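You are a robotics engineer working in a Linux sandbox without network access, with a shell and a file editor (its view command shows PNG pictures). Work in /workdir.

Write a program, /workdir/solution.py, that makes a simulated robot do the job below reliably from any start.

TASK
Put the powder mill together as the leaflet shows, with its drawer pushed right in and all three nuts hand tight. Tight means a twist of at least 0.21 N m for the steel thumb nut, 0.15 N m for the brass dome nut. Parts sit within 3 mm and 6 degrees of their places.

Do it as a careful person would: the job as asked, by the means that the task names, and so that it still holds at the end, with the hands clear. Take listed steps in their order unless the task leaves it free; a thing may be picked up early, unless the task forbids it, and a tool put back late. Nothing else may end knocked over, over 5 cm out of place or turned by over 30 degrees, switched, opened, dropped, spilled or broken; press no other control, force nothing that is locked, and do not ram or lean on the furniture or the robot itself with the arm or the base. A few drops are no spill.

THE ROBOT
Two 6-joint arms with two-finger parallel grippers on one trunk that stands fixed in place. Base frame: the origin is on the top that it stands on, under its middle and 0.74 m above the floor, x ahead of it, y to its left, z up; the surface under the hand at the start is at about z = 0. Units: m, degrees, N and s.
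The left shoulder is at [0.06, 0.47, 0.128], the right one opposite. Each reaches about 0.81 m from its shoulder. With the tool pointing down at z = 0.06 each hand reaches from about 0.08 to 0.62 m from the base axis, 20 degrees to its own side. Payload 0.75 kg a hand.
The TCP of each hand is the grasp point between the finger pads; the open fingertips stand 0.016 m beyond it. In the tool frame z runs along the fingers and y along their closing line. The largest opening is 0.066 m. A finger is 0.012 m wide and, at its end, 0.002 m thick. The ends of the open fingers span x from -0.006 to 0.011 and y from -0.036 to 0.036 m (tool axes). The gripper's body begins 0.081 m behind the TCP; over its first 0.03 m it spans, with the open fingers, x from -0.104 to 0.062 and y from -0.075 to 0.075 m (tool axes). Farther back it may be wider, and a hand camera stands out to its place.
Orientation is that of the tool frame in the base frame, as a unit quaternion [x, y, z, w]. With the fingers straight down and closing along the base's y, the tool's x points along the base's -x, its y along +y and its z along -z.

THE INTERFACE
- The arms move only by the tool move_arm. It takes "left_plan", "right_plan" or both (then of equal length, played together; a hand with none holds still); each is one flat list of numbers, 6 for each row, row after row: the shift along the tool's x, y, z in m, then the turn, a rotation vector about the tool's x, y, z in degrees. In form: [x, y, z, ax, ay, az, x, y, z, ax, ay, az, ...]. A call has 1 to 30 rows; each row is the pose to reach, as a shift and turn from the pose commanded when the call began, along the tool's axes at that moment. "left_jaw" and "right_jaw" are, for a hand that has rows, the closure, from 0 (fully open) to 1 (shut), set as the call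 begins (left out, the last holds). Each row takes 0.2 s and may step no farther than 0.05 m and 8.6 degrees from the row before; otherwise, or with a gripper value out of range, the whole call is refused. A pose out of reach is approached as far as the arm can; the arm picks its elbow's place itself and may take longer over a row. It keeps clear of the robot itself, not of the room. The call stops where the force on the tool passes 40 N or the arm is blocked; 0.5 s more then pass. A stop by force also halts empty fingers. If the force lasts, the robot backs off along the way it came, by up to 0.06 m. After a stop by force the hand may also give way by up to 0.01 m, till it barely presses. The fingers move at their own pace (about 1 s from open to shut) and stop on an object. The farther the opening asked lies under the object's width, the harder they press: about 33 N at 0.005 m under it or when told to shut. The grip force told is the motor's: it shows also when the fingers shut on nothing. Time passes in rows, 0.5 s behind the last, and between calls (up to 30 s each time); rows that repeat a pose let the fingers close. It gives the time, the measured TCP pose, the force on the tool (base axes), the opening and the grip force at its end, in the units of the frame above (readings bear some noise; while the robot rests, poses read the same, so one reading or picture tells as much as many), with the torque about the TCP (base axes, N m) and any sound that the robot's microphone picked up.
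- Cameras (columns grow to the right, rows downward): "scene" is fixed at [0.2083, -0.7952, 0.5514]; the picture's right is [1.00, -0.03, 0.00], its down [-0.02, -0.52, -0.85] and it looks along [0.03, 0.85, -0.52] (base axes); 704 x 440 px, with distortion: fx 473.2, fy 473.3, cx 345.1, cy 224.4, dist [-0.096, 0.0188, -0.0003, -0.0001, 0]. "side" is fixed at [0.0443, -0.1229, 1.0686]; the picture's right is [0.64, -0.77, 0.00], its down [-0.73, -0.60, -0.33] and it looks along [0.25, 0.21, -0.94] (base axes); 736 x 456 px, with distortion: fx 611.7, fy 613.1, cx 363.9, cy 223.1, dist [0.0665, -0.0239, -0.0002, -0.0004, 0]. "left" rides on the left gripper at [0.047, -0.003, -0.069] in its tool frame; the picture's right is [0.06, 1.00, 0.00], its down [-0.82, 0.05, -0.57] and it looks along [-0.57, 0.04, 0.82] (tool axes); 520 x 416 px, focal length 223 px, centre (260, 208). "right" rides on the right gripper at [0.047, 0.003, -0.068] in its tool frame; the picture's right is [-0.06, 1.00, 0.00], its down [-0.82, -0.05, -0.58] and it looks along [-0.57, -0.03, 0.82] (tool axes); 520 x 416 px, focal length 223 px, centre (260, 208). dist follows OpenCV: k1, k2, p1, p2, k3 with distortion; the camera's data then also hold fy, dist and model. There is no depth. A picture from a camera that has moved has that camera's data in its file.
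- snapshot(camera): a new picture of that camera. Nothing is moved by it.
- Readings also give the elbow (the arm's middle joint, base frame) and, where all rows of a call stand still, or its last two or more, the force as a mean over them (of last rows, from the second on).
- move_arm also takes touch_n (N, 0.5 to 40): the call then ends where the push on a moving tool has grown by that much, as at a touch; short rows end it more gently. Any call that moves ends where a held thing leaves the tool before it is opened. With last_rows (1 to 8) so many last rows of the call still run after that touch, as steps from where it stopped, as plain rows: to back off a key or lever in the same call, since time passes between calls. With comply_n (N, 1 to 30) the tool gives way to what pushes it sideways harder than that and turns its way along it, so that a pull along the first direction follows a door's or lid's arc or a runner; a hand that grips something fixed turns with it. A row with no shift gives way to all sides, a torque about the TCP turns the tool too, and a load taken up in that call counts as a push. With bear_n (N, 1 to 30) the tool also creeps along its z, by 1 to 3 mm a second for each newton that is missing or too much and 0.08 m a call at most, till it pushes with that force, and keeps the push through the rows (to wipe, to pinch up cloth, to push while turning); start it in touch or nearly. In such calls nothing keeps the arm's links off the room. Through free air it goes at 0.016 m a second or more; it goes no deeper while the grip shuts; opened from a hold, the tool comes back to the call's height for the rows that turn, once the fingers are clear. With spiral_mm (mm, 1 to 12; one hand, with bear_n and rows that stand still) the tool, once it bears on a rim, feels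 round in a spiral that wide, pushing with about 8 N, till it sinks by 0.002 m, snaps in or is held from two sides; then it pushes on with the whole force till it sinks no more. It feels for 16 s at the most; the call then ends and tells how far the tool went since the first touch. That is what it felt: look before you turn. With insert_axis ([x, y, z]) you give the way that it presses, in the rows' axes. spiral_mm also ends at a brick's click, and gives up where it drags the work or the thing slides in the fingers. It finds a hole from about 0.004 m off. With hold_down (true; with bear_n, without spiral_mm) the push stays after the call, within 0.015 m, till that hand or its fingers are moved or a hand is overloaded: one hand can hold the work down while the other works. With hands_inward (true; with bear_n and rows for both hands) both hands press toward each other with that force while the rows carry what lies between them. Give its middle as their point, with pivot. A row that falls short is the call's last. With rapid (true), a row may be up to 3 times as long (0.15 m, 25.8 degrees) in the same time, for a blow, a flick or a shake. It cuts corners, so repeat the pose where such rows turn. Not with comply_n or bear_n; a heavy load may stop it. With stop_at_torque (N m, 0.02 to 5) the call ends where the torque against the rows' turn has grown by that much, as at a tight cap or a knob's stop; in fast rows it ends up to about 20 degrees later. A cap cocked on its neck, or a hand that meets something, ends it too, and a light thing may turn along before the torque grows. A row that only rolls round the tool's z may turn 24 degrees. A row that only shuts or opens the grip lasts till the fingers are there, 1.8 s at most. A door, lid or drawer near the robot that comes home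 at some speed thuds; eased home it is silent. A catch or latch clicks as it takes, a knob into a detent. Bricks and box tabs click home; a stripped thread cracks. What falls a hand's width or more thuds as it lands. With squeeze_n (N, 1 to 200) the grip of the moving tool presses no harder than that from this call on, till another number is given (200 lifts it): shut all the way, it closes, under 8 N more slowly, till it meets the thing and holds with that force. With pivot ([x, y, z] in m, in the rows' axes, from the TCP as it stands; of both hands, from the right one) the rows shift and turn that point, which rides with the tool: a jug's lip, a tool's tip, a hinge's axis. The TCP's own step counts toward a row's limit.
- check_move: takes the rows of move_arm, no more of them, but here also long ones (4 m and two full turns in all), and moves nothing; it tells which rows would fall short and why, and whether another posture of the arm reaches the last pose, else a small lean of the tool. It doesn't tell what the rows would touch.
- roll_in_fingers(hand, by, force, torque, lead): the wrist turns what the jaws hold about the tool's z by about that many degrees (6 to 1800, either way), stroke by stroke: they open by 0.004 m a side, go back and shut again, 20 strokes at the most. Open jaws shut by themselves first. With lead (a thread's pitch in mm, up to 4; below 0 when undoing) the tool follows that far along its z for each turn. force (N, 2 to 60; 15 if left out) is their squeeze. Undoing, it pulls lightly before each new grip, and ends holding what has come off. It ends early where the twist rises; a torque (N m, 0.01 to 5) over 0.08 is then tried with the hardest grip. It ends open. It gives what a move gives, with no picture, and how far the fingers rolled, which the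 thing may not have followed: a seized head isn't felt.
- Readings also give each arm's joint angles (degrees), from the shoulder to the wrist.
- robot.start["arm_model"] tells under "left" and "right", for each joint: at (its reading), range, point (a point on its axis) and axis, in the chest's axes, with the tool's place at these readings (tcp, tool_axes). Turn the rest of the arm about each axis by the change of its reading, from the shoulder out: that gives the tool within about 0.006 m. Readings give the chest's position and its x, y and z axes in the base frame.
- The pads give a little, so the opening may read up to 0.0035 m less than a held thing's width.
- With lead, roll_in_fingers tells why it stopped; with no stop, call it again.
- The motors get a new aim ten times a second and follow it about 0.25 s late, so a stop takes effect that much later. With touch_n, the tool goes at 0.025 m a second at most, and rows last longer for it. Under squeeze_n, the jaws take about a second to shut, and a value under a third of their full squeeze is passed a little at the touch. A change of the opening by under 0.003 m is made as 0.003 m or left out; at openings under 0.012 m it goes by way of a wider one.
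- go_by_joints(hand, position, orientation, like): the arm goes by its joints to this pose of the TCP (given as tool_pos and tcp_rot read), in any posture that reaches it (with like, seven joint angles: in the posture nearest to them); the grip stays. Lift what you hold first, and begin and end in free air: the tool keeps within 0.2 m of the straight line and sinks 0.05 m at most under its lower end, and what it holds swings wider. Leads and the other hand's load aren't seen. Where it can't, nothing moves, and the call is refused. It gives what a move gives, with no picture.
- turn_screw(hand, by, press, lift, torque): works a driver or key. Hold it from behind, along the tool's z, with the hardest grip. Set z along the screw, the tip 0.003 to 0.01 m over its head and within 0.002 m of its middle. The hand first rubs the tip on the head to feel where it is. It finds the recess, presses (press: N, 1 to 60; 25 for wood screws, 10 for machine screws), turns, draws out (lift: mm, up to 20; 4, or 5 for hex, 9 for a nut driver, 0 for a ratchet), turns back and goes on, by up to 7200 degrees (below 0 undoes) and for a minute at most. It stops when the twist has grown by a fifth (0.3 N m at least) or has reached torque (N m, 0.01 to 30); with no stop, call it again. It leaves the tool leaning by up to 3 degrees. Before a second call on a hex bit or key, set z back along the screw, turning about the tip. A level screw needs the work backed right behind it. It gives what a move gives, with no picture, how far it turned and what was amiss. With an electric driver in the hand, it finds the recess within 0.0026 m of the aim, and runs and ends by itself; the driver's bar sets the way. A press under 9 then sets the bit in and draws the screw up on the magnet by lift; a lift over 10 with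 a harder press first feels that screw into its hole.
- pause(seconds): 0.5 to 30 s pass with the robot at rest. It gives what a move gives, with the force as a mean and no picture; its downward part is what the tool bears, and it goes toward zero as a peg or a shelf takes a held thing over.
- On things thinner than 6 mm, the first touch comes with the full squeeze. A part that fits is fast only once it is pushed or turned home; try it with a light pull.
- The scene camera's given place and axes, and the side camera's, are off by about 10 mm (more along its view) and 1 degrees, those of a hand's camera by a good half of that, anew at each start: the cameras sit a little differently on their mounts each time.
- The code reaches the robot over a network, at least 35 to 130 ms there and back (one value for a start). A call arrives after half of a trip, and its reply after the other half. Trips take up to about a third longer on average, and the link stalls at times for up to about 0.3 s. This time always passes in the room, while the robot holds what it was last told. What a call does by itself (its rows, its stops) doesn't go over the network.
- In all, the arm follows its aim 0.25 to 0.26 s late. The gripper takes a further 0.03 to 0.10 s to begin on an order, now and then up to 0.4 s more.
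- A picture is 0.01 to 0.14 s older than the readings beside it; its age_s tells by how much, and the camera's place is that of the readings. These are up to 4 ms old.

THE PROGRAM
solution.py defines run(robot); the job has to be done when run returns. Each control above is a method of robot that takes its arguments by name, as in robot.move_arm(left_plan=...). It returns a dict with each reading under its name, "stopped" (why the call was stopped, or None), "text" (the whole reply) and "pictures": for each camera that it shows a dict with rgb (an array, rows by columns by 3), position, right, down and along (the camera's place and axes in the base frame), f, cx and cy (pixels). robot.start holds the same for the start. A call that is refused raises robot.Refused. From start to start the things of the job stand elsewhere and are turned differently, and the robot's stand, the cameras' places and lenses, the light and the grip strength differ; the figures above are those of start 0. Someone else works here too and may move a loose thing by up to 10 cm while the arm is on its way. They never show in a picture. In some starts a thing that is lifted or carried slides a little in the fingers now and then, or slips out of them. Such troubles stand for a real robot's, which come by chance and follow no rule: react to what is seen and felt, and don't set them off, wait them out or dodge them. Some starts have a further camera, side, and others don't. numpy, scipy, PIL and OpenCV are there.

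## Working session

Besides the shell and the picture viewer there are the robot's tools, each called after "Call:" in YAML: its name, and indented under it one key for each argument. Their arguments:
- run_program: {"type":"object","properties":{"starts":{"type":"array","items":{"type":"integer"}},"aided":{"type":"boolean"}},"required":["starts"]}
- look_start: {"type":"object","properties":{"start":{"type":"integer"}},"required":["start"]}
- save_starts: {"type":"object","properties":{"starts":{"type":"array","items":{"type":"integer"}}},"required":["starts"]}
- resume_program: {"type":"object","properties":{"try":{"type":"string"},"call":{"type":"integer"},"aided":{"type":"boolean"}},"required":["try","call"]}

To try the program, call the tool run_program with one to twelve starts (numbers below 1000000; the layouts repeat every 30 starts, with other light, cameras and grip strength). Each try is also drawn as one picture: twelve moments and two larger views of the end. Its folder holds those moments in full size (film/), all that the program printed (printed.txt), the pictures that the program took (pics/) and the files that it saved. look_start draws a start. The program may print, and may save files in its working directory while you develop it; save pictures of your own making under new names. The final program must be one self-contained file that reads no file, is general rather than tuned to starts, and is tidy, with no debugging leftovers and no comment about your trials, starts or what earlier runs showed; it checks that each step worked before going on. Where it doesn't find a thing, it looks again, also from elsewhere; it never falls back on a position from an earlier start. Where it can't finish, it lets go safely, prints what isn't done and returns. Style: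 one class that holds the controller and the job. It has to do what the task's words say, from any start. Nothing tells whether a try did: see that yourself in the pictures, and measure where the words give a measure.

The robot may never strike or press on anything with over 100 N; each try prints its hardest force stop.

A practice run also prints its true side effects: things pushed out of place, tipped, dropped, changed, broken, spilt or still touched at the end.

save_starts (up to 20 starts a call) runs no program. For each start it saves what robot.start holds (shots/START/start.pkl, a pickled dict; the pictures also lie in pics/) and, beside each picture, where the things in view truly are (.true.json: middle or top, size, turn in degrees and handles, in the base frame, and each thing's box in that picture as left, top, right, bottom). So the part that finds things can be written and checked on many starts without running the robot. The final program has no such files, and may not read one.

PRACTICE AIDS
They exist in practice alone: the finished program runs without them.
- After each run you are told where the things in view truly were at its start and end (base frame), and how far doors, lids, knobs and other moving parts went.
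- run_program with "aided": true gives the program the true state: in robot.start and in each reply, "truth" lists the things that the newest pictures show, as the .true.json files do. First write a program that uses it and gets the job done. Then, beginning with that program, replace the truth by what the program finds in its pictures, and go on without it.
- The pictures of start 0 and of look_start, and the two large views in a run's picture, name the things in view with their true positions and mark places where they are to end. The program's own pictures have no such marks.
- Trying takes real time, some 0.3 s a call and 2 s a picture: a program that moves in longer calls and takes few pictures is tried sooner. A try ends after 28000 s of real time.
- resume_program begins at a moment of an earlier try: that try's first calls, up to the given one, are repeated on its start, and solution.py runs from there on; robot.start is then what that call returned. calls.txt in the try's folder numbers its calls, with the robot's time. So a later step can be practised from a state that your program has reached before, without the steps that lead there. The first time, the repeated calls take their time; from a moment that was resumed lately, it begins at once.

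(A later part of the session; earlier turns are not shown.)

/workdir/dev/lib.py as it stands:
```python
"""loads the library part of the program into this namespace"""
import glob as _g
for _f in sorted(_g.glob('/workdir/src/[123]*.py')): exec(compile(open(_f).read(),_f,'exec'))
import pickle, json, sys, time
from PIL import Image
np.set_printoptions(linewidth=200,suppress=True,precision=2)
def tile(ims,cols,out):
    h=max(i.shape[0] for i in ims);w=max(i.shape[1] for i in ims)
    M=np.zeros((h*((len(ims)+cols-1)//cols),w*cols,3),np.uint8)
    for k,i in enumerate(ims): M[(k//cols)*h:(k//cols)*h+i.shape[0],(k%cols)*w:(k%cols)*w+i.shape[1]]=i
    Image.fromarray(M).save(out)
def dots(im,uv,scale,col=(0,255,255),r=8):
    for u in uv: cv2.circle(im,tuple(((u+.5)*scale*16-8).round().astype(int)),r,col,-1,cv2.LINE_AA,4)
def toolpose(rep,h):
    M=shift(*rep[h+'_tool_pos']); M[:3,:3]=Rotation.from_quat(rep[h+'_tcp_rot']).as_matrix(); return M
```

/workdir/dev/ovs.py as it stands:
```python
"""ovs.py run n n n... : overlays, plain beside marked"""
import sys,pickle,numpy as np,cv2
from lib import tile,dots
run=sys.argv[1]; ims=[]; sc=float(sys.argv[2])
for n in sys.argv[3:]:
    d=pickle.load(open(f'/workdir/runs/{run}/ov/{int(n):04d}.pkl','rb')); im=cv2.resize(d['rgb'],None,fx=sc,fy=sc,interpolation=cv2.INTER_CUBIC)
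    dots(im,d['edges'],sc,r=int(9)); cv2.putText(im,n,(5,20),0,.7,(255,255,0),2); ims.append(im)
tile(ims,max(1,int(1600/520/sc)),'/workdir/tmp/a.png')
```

```bash
cd /workdir; sed -n 6,60p runs/025_start37/log.txt | cut -c1-190; tail -30 runs/025_start37/log.txt | cut -c1-190
```

```text
  #7 fit mill True a=[0.66] d=[  2.8 -36.   -1.7  -0.6   0.2  -1.3]
  #9 fit mill True a=[0.65] d=[ 4.1  1.8  0.9  0.2 -0.3 -0.1]
  #20 fit mill True a=[0.7] d=[ 4.2 30.8 -6.7  4.3  1.9 -1. ]
 located stand[393. 302.] drawer[304. 173.] ring burr[356. 378.] hopper[440. 197.] bridge bar[ 240. -104.] thumb nut 1[121.  -8.] thumb nut 2[ 327. -194.] collar[207.   9.] crank[  67. -193.
== checkpoint 02 call 30 t=38.3
===== start the drawer # 30
 take collar right pinch [ 0.  0. 10.] cost 0.0+4.3+0.0
  #32 fit collar True a=[0.77] d=[-0.1  0.3  0.4  0.1 -0.1  0. ]
    settle 1 err [-0.   0.4 -2.2] rot 0.8 elbow 74
  #34 fit collar True a=[0.74] d=[ 0.   0.3  0.3  0.1 -0.1  0. ]
    settle 3 err [-0.2 -0.4 -2.3] rot 0.6 elbow 76
  taken w 0.0223 true [-120.1  -30.9    0. ] y116 t0 est [-119.5  -32.1    0. ] y-175 t0.0
  #40 fit collar True a=[0.59 0.57 0.56] d=[ 0.1 -0.1  0.9 -0.5  0.  -0. ]
     load true [-118.9  -32.8   23. ] y117 t1 est [-119.5  -33.2   23. ] y-175 t0.4 w 0.0223
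  #42 fit collar True a=[0.59 0.57 0.58] d=[-0.2  0.   1.3 -0.2 -4.4 -0.1]
     load true [-179.5 -126.3   24. ] y26 t1 est [-179.5 -127.6   25.9] y95 t4.1 w 0.0223
    settle 3 err [-0.  -0.3  1.2] rot 0.8 elbow 99
  #46 fit collar True a=[0.54 0.53 0.53] d=[-0.1  0.   0.2 -0.1 -0.  -0. ]
     load true [-178.7 -124.2   15. ] y26 t5 est [-179.2 -126.9   18.4] y95 t0.9 w 0.0223
  press left 3.1 F [-2.8, -14.8, 9.4] off [ 1.8 -0.4  3.1 -0.4  1.   0.1]
  #51 fit collar True a=[0.54 0.54 0.54] d=[-0.   0.  -0.  -0.   0.2  0. ]
     load true [-178.9 -121.2    0. ] y26 t6 est [-178.9 -124.8    3.1] y95 t1.2 w 0.0223
  #53 fit collar True a=[0.57 0.58 0.58] d=[-0.   0.  -0.   0.   0.1  0. ]
     load true [-176.7 -124.1    3. ] y26 t4 est [-176.7 -126.4    5.8] y95 t0.0 w 0.0223
  press left 2.7 F [-0.8, -3.8, 14.8] off [ 2.  -1.7  2.7  0.4 -0.5 -0.4]
  #56 fit collar True a=[0.56 0.56 0.56] d=[ 0.1 -0.   0.1 -0.1 -0.8 -0. ]
     load true [-177.8 -122.2    0. ] y26 t3 est [-177.7 -124.3    2.8] y95 t1.3 w 0.0223
  #58 fit collar True a=[0.56 0.56 0.55] d=[-0.  -0.   0.1 -0.1 -0.2 -0. ]
     load true [-177.8 -122.2    0. ] y26 t4 est [-178.  -124.3    3. ] y95 t0.6 w 0.0223
  press left 2.6 F [0.3, -10.1, 10.6] off [ 4.6 -1.   2.6 -0.4 -1.2 -0.3]
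  #60 fit collar True a=[0.55 0.54 0.54] d=[ 0.   0.   0.2  0.  -0.9 -0. ]
     load true [-178.1 -118.2    0. ] y25 t3 est [-178.7 -120.6    2.8] y95 t2.2 w 0.0223
  #62 fit collar True a=[0.61 0.61 0.61] d=[-0.   0.   0.   0.1  0.  -0. ]
     load true [-180.  -120.3    3. ] y26 t5 est [-179.6 -123.4    6.7] y95 t0.4 w 0.0223
  press left 3.4 F [-4.2, -17.3, 12.1] off [ 2.4 -0.3  3.4  0.1  0.8  0.9]
  #65 fit collar True a=[0.57 0.57 0.57] d=[ 0.   0.   0.   0.  -0.1 -0. ]
     load true [-178.8 -122.2    0. ] y27 t6 est [-179.  -125.4    3.4] y96 t0.7 w 0.0223
  #67 fit collar True a=[0.6 0.6 0.6] d=[-0.  0.  0.  0. -0. -0.]
     load true [-176.6 -125.1    2. ] y25 t5 est [-176.8 -127.3    5. ] y95 t0.2 w 0.0223
  press left 3.1 F [-0.9, -19.9, 13.4] off [ 1.7 -3.   3.1 -0.3 -0.9  0.2]
  #70 fit collar True a=[0.56 0.56 0.56] d=[ 0.   0.  -0.   0.  -0.3 -0. ]
     load true [-176.9 -121.1    0. ] y26 t3 est [-177.6 -124.     3.1] y95 t1.2 w 0.0223
  #72 fit collar True a=[0.58 0.58 0.58] d=[ 0.   0.  -0.   0.1 -0.  -0. ]
     load true [-179.9 -121.3    0. ] y25 t5 est [-180.1 -124.4    3.3] y95 t0.2 w 0.0223
  press left 3.3 F [-1.8, -9.4, 7.1] off [ 2.8  1.9  3.3 -0.4  0.4  0.4]
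  #74 fit collar True a=[0.56 0.55 0.55] d=[-0.   0.   0.   0.  -0.1 -0. ]
     load true [-179.9 -121.3    0. ] y26 t5 est [-180.2 -124.5    3.4] y95 t0.5 w 0.0223
  #76 fit collar True a=[0.6 0.6 0.6] d=[-0.   0.   0.1 -0.1 -0.3 -0. ]
     load true [-175.6 -126.     1. ] y25 t5 est [-176.  -129.3    4.8] y95 t0.3 w 0.0223
  press left 3.2 F [0.8, -4.9, 21.3] off [-0.2 -3.9  3.2  0.6 -0.7 -1. ]
  #79 fit collar True a=[0.62 0.61 0.61] d=[-0.  -0.   0.  -0.1 -0.  -0. ]
     load true [-176.7 -124.1    0. ] y24 t4 est [-176.3 -127.2    3.2] y94 t0.9 w 0.0223
  #81 fit collar True a=[0.62 0.61 0.61] d=[-0.   0.  -0.   0.   0.1  0. ]
     load true [-180.8 -122.4    5. ] y25 t5 est [-180.3 -125.     8.4] y95 t0.2 w 0.0223
  press left 3.4 F [-2.8, -11.6, 6.0] off [ 2.7  0.5  3.4 -0.5 -0.1  0.1]
  #119 fit collar True a=[0.54 0.57 0.55] d=[-0.1  0.   0.5 -0.  -1.4 -0. ]
     load true [-175.1 -118.    34. ] y24 t3 est [-175.5 -120.3   36.7] y94 t2.0 w 0.0223
start the drawer: there is no room to put down the collar
  #123 fit collar True a=[0.53 0.57 0.56] d=[-0.1  0.   0.3 -0.  -0.5 -0. ]
     load true [-175.3 -116.    63. ] y24 t3 est [-175.  -117.9   66. ] y94 t2.7 w 0.0223
start the drawer: there is no room to put down the collar
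  #127 fit collar True a=[0.57 0.63 0.62] d=[ 0.   0.  -0.  -0.  -0.2 -0. ]
     load true [-174.3 -114.9   94. ] y24 t3 est [-175.5 -116.9   96.5] y94 t3.2 w 0.0223
start the drawer: there is no room to put down the collar
  #131 fit collar True a=[0.58 0.6  0.62] d=[ 0.1  0.  -0.8  0.1  2.2  0. ]
     load true [-174.5 -112.9  125. ] y24 t2 est [-175.3 -114.4  126.6] y94 t1.6 w 0.0223
start the drawer: there is no room to put down the collar
===== let go # 131
  #135 fit collar True a=[0.66] d=[ 0.1 -0.  -0.8  0.1  2.  -0. ]
     load true [-174.4 -113.9  154. ] y24 t2 est [-175.4 -114.4  155.1] y94 t0.5 w 0.0223
let go: there is no room to put down the collar
  #139 fit collar True a=[0.65 0.66 0.68] d=[ 0.1 -0.  -0.3  0.3  0.5 -0.1]
     load true [-174.4 -113.9  186. ] y24 t2 est [-175.2 -114.9  186.6] y94 t1.0 w 0.0223
let go: there is no room to put down the collar
  #143 fit collar True a=[0.63 0.63 0.64] d=[ 0.  -0.  -0.1  0.1  0.2 -0. ]
     load true [-174.5 -111.9  216. ] y24 t2 est [-174.9 -112.2  216.2] y94 t0.7 w 0.0223
let go: there is no room to put down the collar
  #147 fit collar True a=[0.66] d=[ 0.  -0.  -0.1  0.   0.  -0. ]
     load true [-174.5 -112.9  247. ] y24 t2 est [-175.  -113.1  246.6] y94 t1.0 w 0.0223
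let go: there is no room to put down the collar
  #151 fit collar True a=[0.64 0.64 0.65] d=[-0.1  0.   0.   0.1  0.2 -0. ]
     load true [-174.4 -113.9  277. ] y24 t2 est [-174.9 -114.   276.9] y94 t1.2 w 0.0223
let go: there is no room to put down the collar
Not done: start the drawer; push the drawer in; put in the ring burr; put in the spindle; put in the hopper; put in the bridge bar; put in the thumb nut 1; put in the thumb nut 2; tighten th
!! calls 151 steps 2 wall 411 cpu 50 {'go_by_joints': (20, 33), 'snapshot': (56, 46), 'move_arm': (75, 203)}
```

```bash
cd /workdir; sed -n 76,90p runs/025_start30/log.txt | cut -c1-260; echo; echo 35; awk '/===== put in the spindle/{f=1} f' runs/025_start35/log.txt | head -70 | cut -c1-200
```

```text
== checkpoint 04 call 136 t=167.4
===== put in the ring burr # 136
 take ring burr left pinch [ 0.  0. 16.] cost 0.0+0.9+2.0
  #139 fit ring burr True a=[0.83] d=[ 0.1  0.6  0.7  0.   0.1 -0. ]
  #140 move_arm {'left hand out of reach, approached as far as the arm can': "row 2 (row 2: the arm would meet the robot's body; short by 0.014 m and 1.0 degrees)"}
!! #140 put in the ring burr: the left arm fell short: out of reach
put in the ring burr: the left arm fell short: out of reach
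 located ring burr[217. 396.] hopper[493. 279.] bridge bar[ 397. -163.] thumb nut 1[ 227. -228.] thumb nut 2[305. -86.] collar[ 321. -355.] crank[353. 147.] dome nut[ 350. -274.] missing []
 take ring burr left pinch [ 0.  0. 16.] cost 0.0+0.9+2.0
  #171 fit ring burr True a=[0.83] d=[-0.5  0.2  0.   0.  -0.  -0. ]
  #172 move_arm {'left hand out of reach, approached as far as the arm can': "row 3 (row 3: the arm would meet the robot's body; short by 0.01 m and 0.0 degrees)"}
!! #172 put in the ring burr: the left arm fell short: out of reach
put in the ring burr: the left arm fell short: out of reach
 located ring burr[217. 397.] hopper[492. 279.] bridge bar[ 397. -164.] thumb nut 1[ 227. -228.] thumb nut 2[305. -87.] collar[ 321. -356.] crank[353. 146.] dome nut[ 350. -274.] missing []
 take ring burr left pinch [ 0.  0. 16.] cost 0.0+0.9+2.0

35
===== put in the spindle # 238
 take spindle left pinch [  0.   0. 119.] cost 2.5+1.3+1.3
  #241 fit spindle True a=[0.54 0.53] d=[ 0.1 -0.3 -0.2  0.1  0.2  0.1]
    settle 3 err [-0.6 -0.2 -2.1] rot 0.5 elbow 86
  #245 fit spindle True a=[0.54 0.53] d=[ 0.2 -0.1  0.1  0.1  0.2  0.1]
    settle 5 err [ 0.7  1.2 -1.1] rot 0.9 elbow 89
  taken w 0.0096 true [ 39.  275.1   8. ] y-89 t0 est [ 38.  276.    7.5] y-150 t0.0
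  #253 fit spindle True a=[0.55 0.61 0.55] d=[-2.5  0.5 -0.1  1.3  7.1  0. ]
     load true [ 38.8 273.1  35. ] y-89 t0 est [ 39.8 274.2  34.6] y-150 t6.8 w 0.0096
  #255 fit spindle True a=[0.51 0.55 0.64] d=[ 0.7 -0.1  1.  -0.1  0.2  0. ]
     load true [ 6.6 -5.  94. ] y-179 t8 est [ 4.4  3.4 95.8] y121 t0.6 w 0.0096
    settle 5 err [-1.1 -0.1 -5.9] rot 0.9 elbow 37
  #261 fit spindle True a=[0.43 0.47 0.66] d=[ 3.7 -0.3 14.2 -0.2 -1.3 -0.9]
     load true [ 1.3 -7.4 82. ] y-180 t8 est [-2.8  3.4 98.1] y118 t1.8 w 0.0096
    settle 5 err [-0.2  1.1 -0.9] rot 0.5 elbow 43
  #267 fit spindle True a=[0.64 0.7  0.75] d=[ 4.2  0.5  3.3  0.2 -1.5 -0.2]
     load true [ 4.2 -8.7 74. ] y-179 t6 est [-2.5  4.3 92.4] y120 t1.6 w 0.0096
    settle 2 err [-0.   0.4 -0.9] rot 0.4 elbow 46
  #270 fit spindle True a=[0.67] d=[ 3.7  0.5  2.3  0.2 -1.2 -0.1]
     load true [  5.9 -11.   71. ] y-178 t5 est [-2.2  2.9 91.4] y120 t1.1 w 0.0096
    settle 5 err [ 1.6 -2.8 13.8] rot 1.6 elbow 52
  #276 fit spindle True a=[0.27 0.63 0.59] d=[ 6.6  0.4  5.6  0.2 -1.9 -0.4]
     load true [  6.9 -11.1  60. ] y-179 t7 est [-2.4  2.8 85.5] y120 t1.3 w 0.0096
    settle 5 err [ 0.2 -0.5 16.1] rot 1.0 elbow 53
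  #282 fit spindle True a=[0.43 0.75 0.76] d=[ 8.5  0.6  5.2  0.1 -2.9  0. ]
     load true [  6.8 -12.1  60. ] y-179 t9 est [-4.7  6.5 87.3] y121 t2.1 w 0.0099
  #284 move_arm {'stopped': 'stopped in row 2 (left hand): the force on the tool passed its limit at 40 N (the readings are from after the stop); the commanded pose is now the measured one'}
!! #284 put in the spindle: the left arm fell short: stopped in row 2 (left hand): the force on the tool passed its limit at 40 N (the readings are from after the stop); the commanded pose is now the 
put in the spindle: the left arm fell short: stopped in row 2 (left hand): the force on the tool passed its limit at 40 N (the readings are from after the stop); the commanded pose is now the measured
  #287 fit spindle True a=[0.69] d=[ 3.5  0.8  2.   0.5 -1.3  0.1]
     load true [  7.8 -12.2  61. ] y-179 t15 est [-2.7  2.4 88.6] y120 t1.6 w 0.0096
  #288 move_arm {'stopped': 'stopped in row 5 (left hand): the force on the tool passed its limit at 40 N (the readings are from after the stop); the commanded pose is now the measured one'}
put in the spindle: the left arm fell short: stopped in row 5 (left hand): the force on the tool passed its limit at 40 N (the readings are from after the stop); the commanded pose is now the measured
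  #290 move_arm {'stopped': 'stopped in row 3 (left hand): the held thing left the tool; the commanded pose is now the measured one'}
  let go spindle w 0.0
put in the spindle: the spindle slipped out of the fingers
 located hopper[416. -16.] bridge bar[ 506. -443.] thumb nut 1[ 243. -251.] thumb nut 2[ 301. -308.] collar[141. -37.] crank[ 438. -316.] dome nut[ 413. -377.] missing []
 take spindle right pinch [  0.   0. 119.] cost 0.0+0.8+0.8
  #320 fit spindle False a=[0.11 0.14] d=[-0.  0. -0. -0.  0.  0.]
!! #320 put in the spindle: the spindle is not where it was
put in the spindle: the spindle is not where it was
 located hopper[416. -16.] bridge bar[ 505. -444.] thumb nut 1[ 243. -251.] thumb nut 2[ 301. -308.] collar[141. -37.] crank[ 439. -316.] dome nut[ 413. -377.] missing []
 take spindle right pinch [  0.   0. 119.] cost 0.0+0.8+0.8
  #349 fit spindle False a=[0.14 0.14] d=[-0.  0. -0. -0.  0. -0.]
!! #349 put in the spindle: the spindle is not where it was
put in the spindle: the spindle is not where it was
===== let go # 349
Not done: put in the spindle; put in the hopper; put in the bridge bar; put in the thumb nut 1; put in the thumb nut 2; tighten the thumb nut 1; tighten the thumb nut 2; put in the collar; put in the 
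!! calls 351 steps 5 wall 808 cpu 91 {'go_by_joints': (10, 10), 'snapshot': (99, 80), 'move_arm': (242, 547)}
```

```bash
cd /workdir; echo 36; awk '/===== put in the spindle/{f=1} f' runs/025_start36/log.txt | head -50 | cut -c1-160; grep -n -A32 "does not go down" runs/025_start36/log.txt | head -50 | cut -c1-160
```

```text
36
===== put in the spindle # 172
 take spindle left pinch [  0.   0. 119.] cost 2.0+1.0+1.2
  #175 fit spindle True a=[0.61 0.6 ] d=[ 0.3  0.5  0.  -0.1 -0.1  0. ]
    settle 4 err [-0.3  0.3 -2.1] rot 1.3 elbow 64
  #180 fit spindle True a=[0.47 0.48] d=[ 0.4  0.2 -0.3 -0.1 -0.1  0. ]
    settle 1 err [-0.1 -0.3 -0.7] rot 0.3 elbow 68
  taken w 0.0109 true [ 39. 275.   8.] y-90 t0 est [ 39.2 276.9   7.5] y90 t0.0
  #184 fit spindle True a=[0.4  0.37 0.6 ] d=[ 1.1 -1.   0.1 -0.5 -5.5  0. ]
     load true [ 39. 275.  36.] y-90 t1 est [ 39.2 277.3  35.2] y90 t5.5 w 0.0109
  #186 fit spindle True a=[0.61 0.6  0.58] d=[-9.5  0.7  0.9  0.4  3.8  0. ]
     load true [ 3.  -8.4 95. ] y120 t3 est [-5.8  7.4 95.7] y-60 t4.1 w 0.0109
    settle 5 err [-0.   0.8 -0.1] rot 0.4 elbow 59
  #192 fit spindle True a=[0.41 0.62 0.63] d=[-5.   0.3  4.3  0.2  0.5  0.3]
     load true [ 7.  -9.5 91. ] y121 t2 est [-2.4  5.2 94.2] y-59 t0.5 w 0.0109
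    settle 5 err [ 0.2 -0.7  0.4] rot 0.8 elbow 58
  #198 fit spindle True a=[0.63 0.64 0.7 ] d=[-5.8  0.1  2.4  0.   2.  -0. ]
     load true [  9.9 -14.5  87. ] y120 t2 est [-2.7  4.4 92.7] y-60 t2.5 w 0.0109
    settle 2 err [-0.6  0.2 -0.3] rot 0.4 elbow 62
  #201 fit spindle True a=[0.73] d=[-4.8  0.2  1.7  0.1  1.5 -0. ]
     load true [  9.9 -17.5  85. ] y120 t4 est [-2.8  4.3 91.6] y-60 t1.7 w 0.0109
    settle 5 err [ 1.4 -1.1  5.1] rot 0.6 elbow 67
  #207 fit spindle True a=[0.52 0.8 ] d=[-9.4 -0.1  4.5 -0.   2.7  0.2]
     load true [ 12.9 -19.6  72. ] y123 t4 est [-3.2  6.9 75.2] y-60 t2.2 w 0.0114
    settle 5 err [ 1.3 -1.   3.7] rot 0.5 elbow 70
  #213 fit spindle True a=[0.46 0.79] d=[-9.4  0.5  2.3  0.3  2.9  0.1]
     load true [ 13.8 -22.6  72. ] y123 t1 est [-3.   7.4 71.8] y-60 t2.6 w 0.0112
    settle 5 err [-0.1  0.1  2.9] rot 0.6 elbow 72
  #219 fit spindle True a=[0.67] d=[ 0.3  0.4 -0.4  0.1 -1.1 -0.5]
     load true [ 15.8 -23.6  72. ] y123 t1 est [ 0.6  0.1 68.7] y-60 t1.3 w 0.0112
  press left 18.5 F [-4.7, 7.3, 20.1] off [ 1.5  0.1 18.5 -1.  -1.4 -0.3]
  #221 fit spindle True a=[0.54 0.57 0.51] d=[ 1.6 -0.  -0.8 -0.1 -1.2 -0.5]
     load true [ 15.8 -24.6  71. ] y123 t2 est [ 1.6 -2.9 67.8] y-61 t2.9 w 0.0112
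  #223 fit spindle True a=[0.68] d=[-3.4  0.4  1.3  0.2  1.5 -0.1]
     load true [ 16.7 -27.6  71. ] y124 t5 est [ 0.7  0.  69.9] y-60 t1.4 w 0.0112
  press left 18.1 F [8.9, -19.7, 10.4] off [ 1.5  1.  18.1  0.2 -0.6 -0. ]
  #226 fit spindle True a=[0.64 0.65 0.58] d=[-1.3 -0.3  0.8 -0.1  0.4  0.1]
     load true [ 16.7 -26.6  71. ] y127 t3 est [ 0.7  0.2 69.1] y-60 t0.2 w 0.0112
  #228 fit spindle True a=[0.65] d=[-3.9 -0.4  1.3 -0.1  1.3  0.1]
     load true [ 17.7 -29.7  70. ] y127 t6 est [ 0.9  0.2 69.3] y-60 t1.6 w 0.0112
  press left 17.6 F [9.6, -19.5, 9.6] off [ 2.1  0.6 17.6  0.1 -0.7  0.1]
  #231 fit spindle True a=[0.66] d=[-3.4  0.   0.6  0.   1.1 -0. ]
     load true [ 17.7 -28.7  70. ] y128 t6 est [ 0.4  0.2 68.1] y-60 t0.4 w 0.0112
  #233 fit spindle True a=[0.66] d=[ 3.6 -0.3 -1.4 -0.3 -1.8 -0.4]
     load true [ 14.6 -31.6  75. ] y128 t5 est [-0.6 -6.  70.6] y-61 t1.8 w 0.0112
  press left 16.7 F [-5.2, 15.7, 16.1] off [ 3.4  0.9 16.7  0.8 -0.5 -0.6]
  #236 fit spindle True a=[0.66] d=[-2.1 -0.5  1.  -0.1  1.3  0.3]
     load true [ 16.7 -29.6  70. ] y132 t6 est [ 0.2  0.2 67.7] y-60 t1.0 w 0.0112
  #238 fit spindle True a=[0.65] d=[ 5.5  0.9 -0.5  0.4 -1.8 -0.2]
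     load true [ 14.7 -25.6  71. ] y133 t3 est [-0.  -0.1 67.9] y-60 t1.3 w 0.0112
  press left 16.9 F [-5.8, 10.2, 18.2] off [ 4.2 -1.1 16.9  0.1 -1.7 -0.3]
191:!! #286 put in the spindle: the spindle does not go down
192:put in the spindle: the spindle does not go down
193-  #289 fit spindle True a=[0.64 0.65 0.62] d=[ 9.2  0.2  2.   0.1 -3.2  0.4]
194-     load true [ 19.6 -34.7  85. ] y136 t12 est [ 3.6 -3.8 82.7] y-60 t1.3 w 0.0109
195-  #292 fit spindle False a=[0.2  0.26 0.25] d=[ 0.  0. -0. -0.  0.  0.]
196-     load true [ 39.6 312.   19. ] y-73 t9 est [ 36.2 282.4  14.8] y90 t3.0 w 0.0109
197-    settle 5 err [-1.2  0.7  2.9] rot 0.5 elbow 74
198-  #298 fit spindle False a=[0.15 0.19 0.24] d=[-0. -0.  0. -0.  0.  0.]
199-     load true [ 38.6 310.   31. ] y-74 t11 est [ 38.6 276.7  27.4] y90 t0.5 w 0.0109
200-    settle 4 err [0.5 0.8 4. ] rot 1.3 elbow 75
201-  #303 fit spindle False a=[0.14 0.22 0.18] d=[ 0.  0.  0. -0. -0.  0.]
202-     load true [ 39.6 310.   32. ] y-75 t12 est [ 40.2 276.8  28.5] y89 t0.9 w 0.0109
203-  press left 2.7 F [3.5, -3.3, 24.2] off [ 9.9 -1.6  2.7 -0.4 -1.9  0.2]
204-  #309 fit spindle False a=[0.17 0.18 0.11] d=[ 0. -0. -0.  0.  0. -0.]
205-     load true [ 40.7 314.   16. ] y-75 t14 est [ 41.3 285.9  10.2] y90 t2.0 w 0.0112
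206-  #311 fit spindle False a=[0.03 0.27 0.11] d=[-0.  0. -0. -0.  0. -0.]
207-     load true [ 38.5 305.   21. ] y-76 t15 est [ 38.5 272.2  16.8] y90 t0.7 w 0.0112
208-  press left 4.0 F [-12.6, 15.1, 11.5] off [ 0.1  0.7  4.   0.5 -1.4 -1. ]
209-  #314 fit spindle False a=[-0.03  0.08  0.14] d=[-0.  0.  0. -0.  0.  0.]
210-     load true [ 40.5 306.   17. ] y-77 t14 est [ 39.1 276.1  11.5] y89 t1.5 w 0.0112
211-  #316 fit spindle False a=[0.05 0.06 0.22] d=[ 0. -0. -0.  0.  0. -0.]
212-     load true [ 37.6 309.   19. ] y-76 t16 est [ 37.4 278.   13.4] y90 t0.3 w 0.0112
213-  press left 2.7 F [-11.0, 13.7, 17.1] off [ 3.6 -0.2  2.7 -0.  -1.  -0.5]
214-  #319 fit spindle False a=[0.05 0.16 0.22] d=[-0. -0.  0. -0.  0. -0.]
215-     load true [ 39.6 310.   16. ] y-77 t17 est [ 40.  280.9  10.2] y90 t1.0 w 0.0112
216-  #321 fit spindle False a=[0.23 0.27 0.16] d=[ 0. -0. -0.  0.  0. -0.]
217-     load true [ 40.5 304.   25. ] y-76 t19 est [ 41.3 273.3  18.8] y90 t0.7 w 0.0112
218-  press left 2.4 F [-5.5, 6.5, 18.8] off [ 4.6  0.7  2.4  0.8 -1.4  0.8]
219-  #325 fit spindle False a=[0.07 0.1  0.07] d=[ 0.  0. -0. -0.  0.  0.]
220-     load true [ 39.6 307.   16. ] y-75 t18 est [ 39.  279.3   9.9] y91 t1.6 w 0.0112
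221-  let go spindle w 0.0112
222- located hopper[380.  60.] bridge bar[  97. -257.] thumb nut 1[ 436. -223.] thumb nut 2[ 196. -273.] collar[ 95. -84.] crank[ 382. -211.] dome nut[ 341. -38
223- take spindle left pinch [  0.   0. 119.] cost 2.0+1.0+1.2
224-  #355 fit spindle False a=[0.25 0.25] d=[0. 0. 0. 0. 0. 0.]
```

```bash
cd /workdir/dev; python ovs.py 025_start36 1.5 180 184 186 201; cp ../tmp/a.png ../tmp/b.png; python ovs.py 025_start35 1.5 245 253 255 267; for n in 31 32 33 34; do grep -A22 "take spindle" ../runs/025_start$n/log.txt | grep "take\|fit spindle\|load" | cut -c1-130; done
```

```text
 take spindle left pinch [  0.   0. 119.] cost 0.5+0.7+1.5
  #177 fit spindle True a=[0.58 0.58] d=[ 0.9 -0.2 -0.1  0.  -0.  -0. ]
  #183 fit spindle True a=[0.6  0.59] d=[-0.1 -0.1 -0.3 -0.  -0.1 -0. ]
  taken w 0.0108 true [ 40. 275.   8.] y-90 t0 est [ 39.5 275.    7.5] y-30 t0.0
  #187 fit spindle True a=[0.56 0.56 0.52] d=[ 0.3  0.4 -1.   0.  -0.1  0. ]
     load true [ 42.1 273.1  45. ] y-90 t1 est [ 42.6 272.7  43.7] y-30 t0.7 w 0.0108
  #189 fit spindle True a=[0.44 0.44 0.19] d=[-0.1 -0.  -0.1  0.   0.1 -0. ]
     load true [ 0.2 -1.5 96. ] y-120 t0 est [-0.3 -2.2 94.1] y-60 t0.3 w 0.0108
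  #195 fit spindle True a=[0.45 0.46 0.2 ] d=[ 0.3  0.  -0.   0.  -0.1 -0. ]
     load true [-0.   1.5 93. ] y-120 t0 est [-0.4 -0.3 89.2] y-60 t0.3 w 0.0108
  #201 fit spindle True a=[0.5  0.49 0.21] d=[ 0.5  0.1  0.1  0.  -0.3  0. ]
     load true [ 0.   0.5 69. ] y-120 t1 est [ 1.3 -1.2 66.9] y-60 t0.9 w 0.0108
  #206 fit spindle True a=[0.52 0.5  0.51] d=[-0.   0.   0.1  0.  -0.1  0. ]
     load true [-1.   1.5 67. ] y-120 t0 est [-0.6 -0.3 65.1] y-60 t0.6 w 0.0108
  #211 fit spindle True a=[0.52 0.52 0.49] d=[-2.3 -0.8  0.1 -0.4  1.  -0. ]
     load true [ 1.1 -0.4 50. ] y-120 t1 est [-1.1  0.7 48.2] y-60 t1.7 w 0.0108
 take spindle left pinch [  0.   0. 119.] cost 1.5+0.8+1.9
  #215 fit spindle True a=[0.7] d=[-0.2 -0.3  1.2  0.3 -0.1 -0. ]
  #219 fit spindle True a=[0.73] d=[ 0.1  0.8  0.7  0.1 -0.   0. ]
  taken w 0.0095 true [ 40. 275.   8.] y-90 t0 est [ 39.3 275.3   7.5] y-30 t0.0
  #223 fit spindle True a=[0.51 0.52 0.6 ] d=[ 0.3 -0.6 -0.1 -0.7  0.1 -0. ]
     load true [ 40.1 276.   36. ] y-89 t1 est [ 39.3 276.9  35.3] y-30 t0.5 w 0.0095
  #226 fit spindle True a=[0.43 0.54 0.57] d=[-5.7  0.  -0.5  0.2  1.8 -0.1]
     load true [ 0.8  1.1 97. ] y60 t1 est [ 0.1 -3.  96.5] y120 t1.4 w 0.0095
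  #229 fit spindle True a=[0.64 0.68 0.72] d=[ 6.4  1.4  1.   0.6 -2.7  0.1]
     load true [ 1.9  2.  90. ] y60 t2 est [-4.3  4.1 91.4] y120 t2.9 w 0.0095
  #235 fit spindle True a=[0.59 0.65 0.68] d=[0.1 0.5 0.5 0.2 0.  0.1]
     load true [ 3.7 -0.1 90. ] y61 t1 est [ 0.  -0.9 91.4] y120 t0.4 w 0.0095
  #241 fit spindle True a=[0.64 0.7  0.71] d=[ 0.2  0.1  0.3  0.  -0.1  0. ]
     load true [ 3.7 -0.1 67. ] y60 t2 est [ 1.3 -0.7 68.7] y120 t0.7 w 0.0095
  #246 fit spindle True a=[0.71] d=[ 0.5  0.   0.1  0.  -0.2  0. ]
     load true [ 2.9  1.9 61. ] y60 t1 est [-1.4  2.5 62.4] y120 t0.7 w 0.0095
 take spindle left pinch [  0.   0. 119.] cost 0.5+0.8+0.8
  #185 fit spindle True a=[0.46 0.46] d=[-0.6  0.3 -0.1 -0.  -0.   0. ]
  #189 fit spindle True a=[0.5  0.48] d=[ 0.3 -0.2 -0.1  0.  -0.  -0. ]
  taken w 0.011 true [ 40. 275.   8.] y-90 t0 est [ 40.9 276.    7.5] y-30 t0.0
  #195 fit spindle True a=[0.55 0.55 0.57] d=[ 2.   0.1  0.  -0.1 -0.4 -0. ]
     load true [ 40. 275.  37.] y-90 t1 est [ 42.1 275.9  36.2] y-30 t0.5 w 0.011
  #197 fit spindle True a=[0.53 0.52 0.52] d=[-0.2  0.1 -0.   0.   0.1  0. ]
     load true [-0.7 -2.3 93. ] y-120 t1 est [-1.1 -2.9 92.6] y-61 t0.7 w 0.011
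  #201 fit spindle True a=[0.51 0.51 0.5 ] d=[ 0.2  0.1 -0.   0.  -0.1 -0. ]
     load true [-0.4  0.9 91. ] y-119 t1 est [-0.4  0.2 89.3] y-60 t0.5 w 0.011
  #207 fit spindle True a=[0.53 0.52 0.52] d=[ 0.4  0.   0.2  0.  -0.3 -0. ]
     load true [ 0.1 -1.1 65. ] y-120 t1 est [ 1.6 -2.3 64.1] y-60 t1.1 w 0.011
  #212 fit spindle True a=[0.53 0.52 0.53] d=[ 0.2  0.   0.2  0.  -0.2 -0. ]
     load true [-1.3  0.7 63. ] y-120 t1 est [-0.9  0.4 62.4] y-60 t0.6 w 0.011
  #215 fit spindle True a=[0.52 0.55 0.53] d=[-4.1 -2.2  0.4 -1.1  2.   0.1]
     load true [-0.1 -0.1 61. ] y-120 t2 est [-1.1  0.8 60.9] y-60 t1.3 w 0.011
  #217 fit spindle True a=[0.55 0.55 0.55] d=[ 1.4 -0.1  0.  -0.  -0.7 -0. ]
 take spindle left pinch [  0.   0. 119.] cost 0.5+0.8+1.4
  #163 fit spindle True a=[0.53 0.53] d=[-0.5  0.4 -0.2 -0.  -0.  -0. ]
  #166 fit spindle True a=[0.55 0.55] d=[ 0.1 -0.3 -0.3  0.  -0.1 -0. ]
  taken w 0.0097 true [ 39.9 276.    8. ] y-90 t0 est [ 39.7 276.2   7.5] y-30 t0.0
  #170 fit spindle True a=[0.65 0.65 0.64] d=[ 1.2  0.  -0.6 -0.1  0.3  0. ]
     load true [ 40. 275.  38.] y-90 t0 est [ 39.7 274.7  36.8] y-30 t0.5 w 0.0097
  #172 fit spindle True a=[0.49 0.49 0.49] d=[ 0.2  0.2 -0.4  0.1  0.1 -0. ]
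     load true [-2.2  0.3 90. ] y-120 t1 est [-0.7 -0.6 86.3] y-60 t1.2 w 0.0097
  #178 fit spindle True a=[0.51 0.51 0.51] d=[-0.2 -0.1 -0.1 -0.   0.1 -0. ]
     load true [-1.3  1.4 94. ] y-120 t1 est [-0.1 -2.2 91.8] y-60 t0.8 w 0.0097
  #183 fit spindle True a=[0.5  0.5  0.48] d=[-0. -0.  0. -0. -0. -0.]
     load true [-1.5  3.4 91. ] y-120 t0 est [ 0.1  0.8 88.9] y-60 t0.2 w 0.0097
  #189 fit spindle True a=[0.58 0.57 0.61] d=[ 0.6 -0.1  0.3 -0.  -0.4  0. ]
     load true [-3.4  2.2 66. ] y-120 t0 est [-0.1 -1.2 67.5] y-60 t0.9 w 0.0097
  #193 fit spindle True a=[0.56 0.59 0.57] d=[-3.7 -0.5  0.5 -0.2  1.7  0. ]
     load true [-2.4  2.3 62. ] y-120 t2 est [-2.3  1.6 60.4] y-60 t1.7 w 0.0097
  #195 fit spindle True a=[0.59 0.58 0.58] d=[-1.8 -0.   0.1 -0.   0.9  0. ]
```

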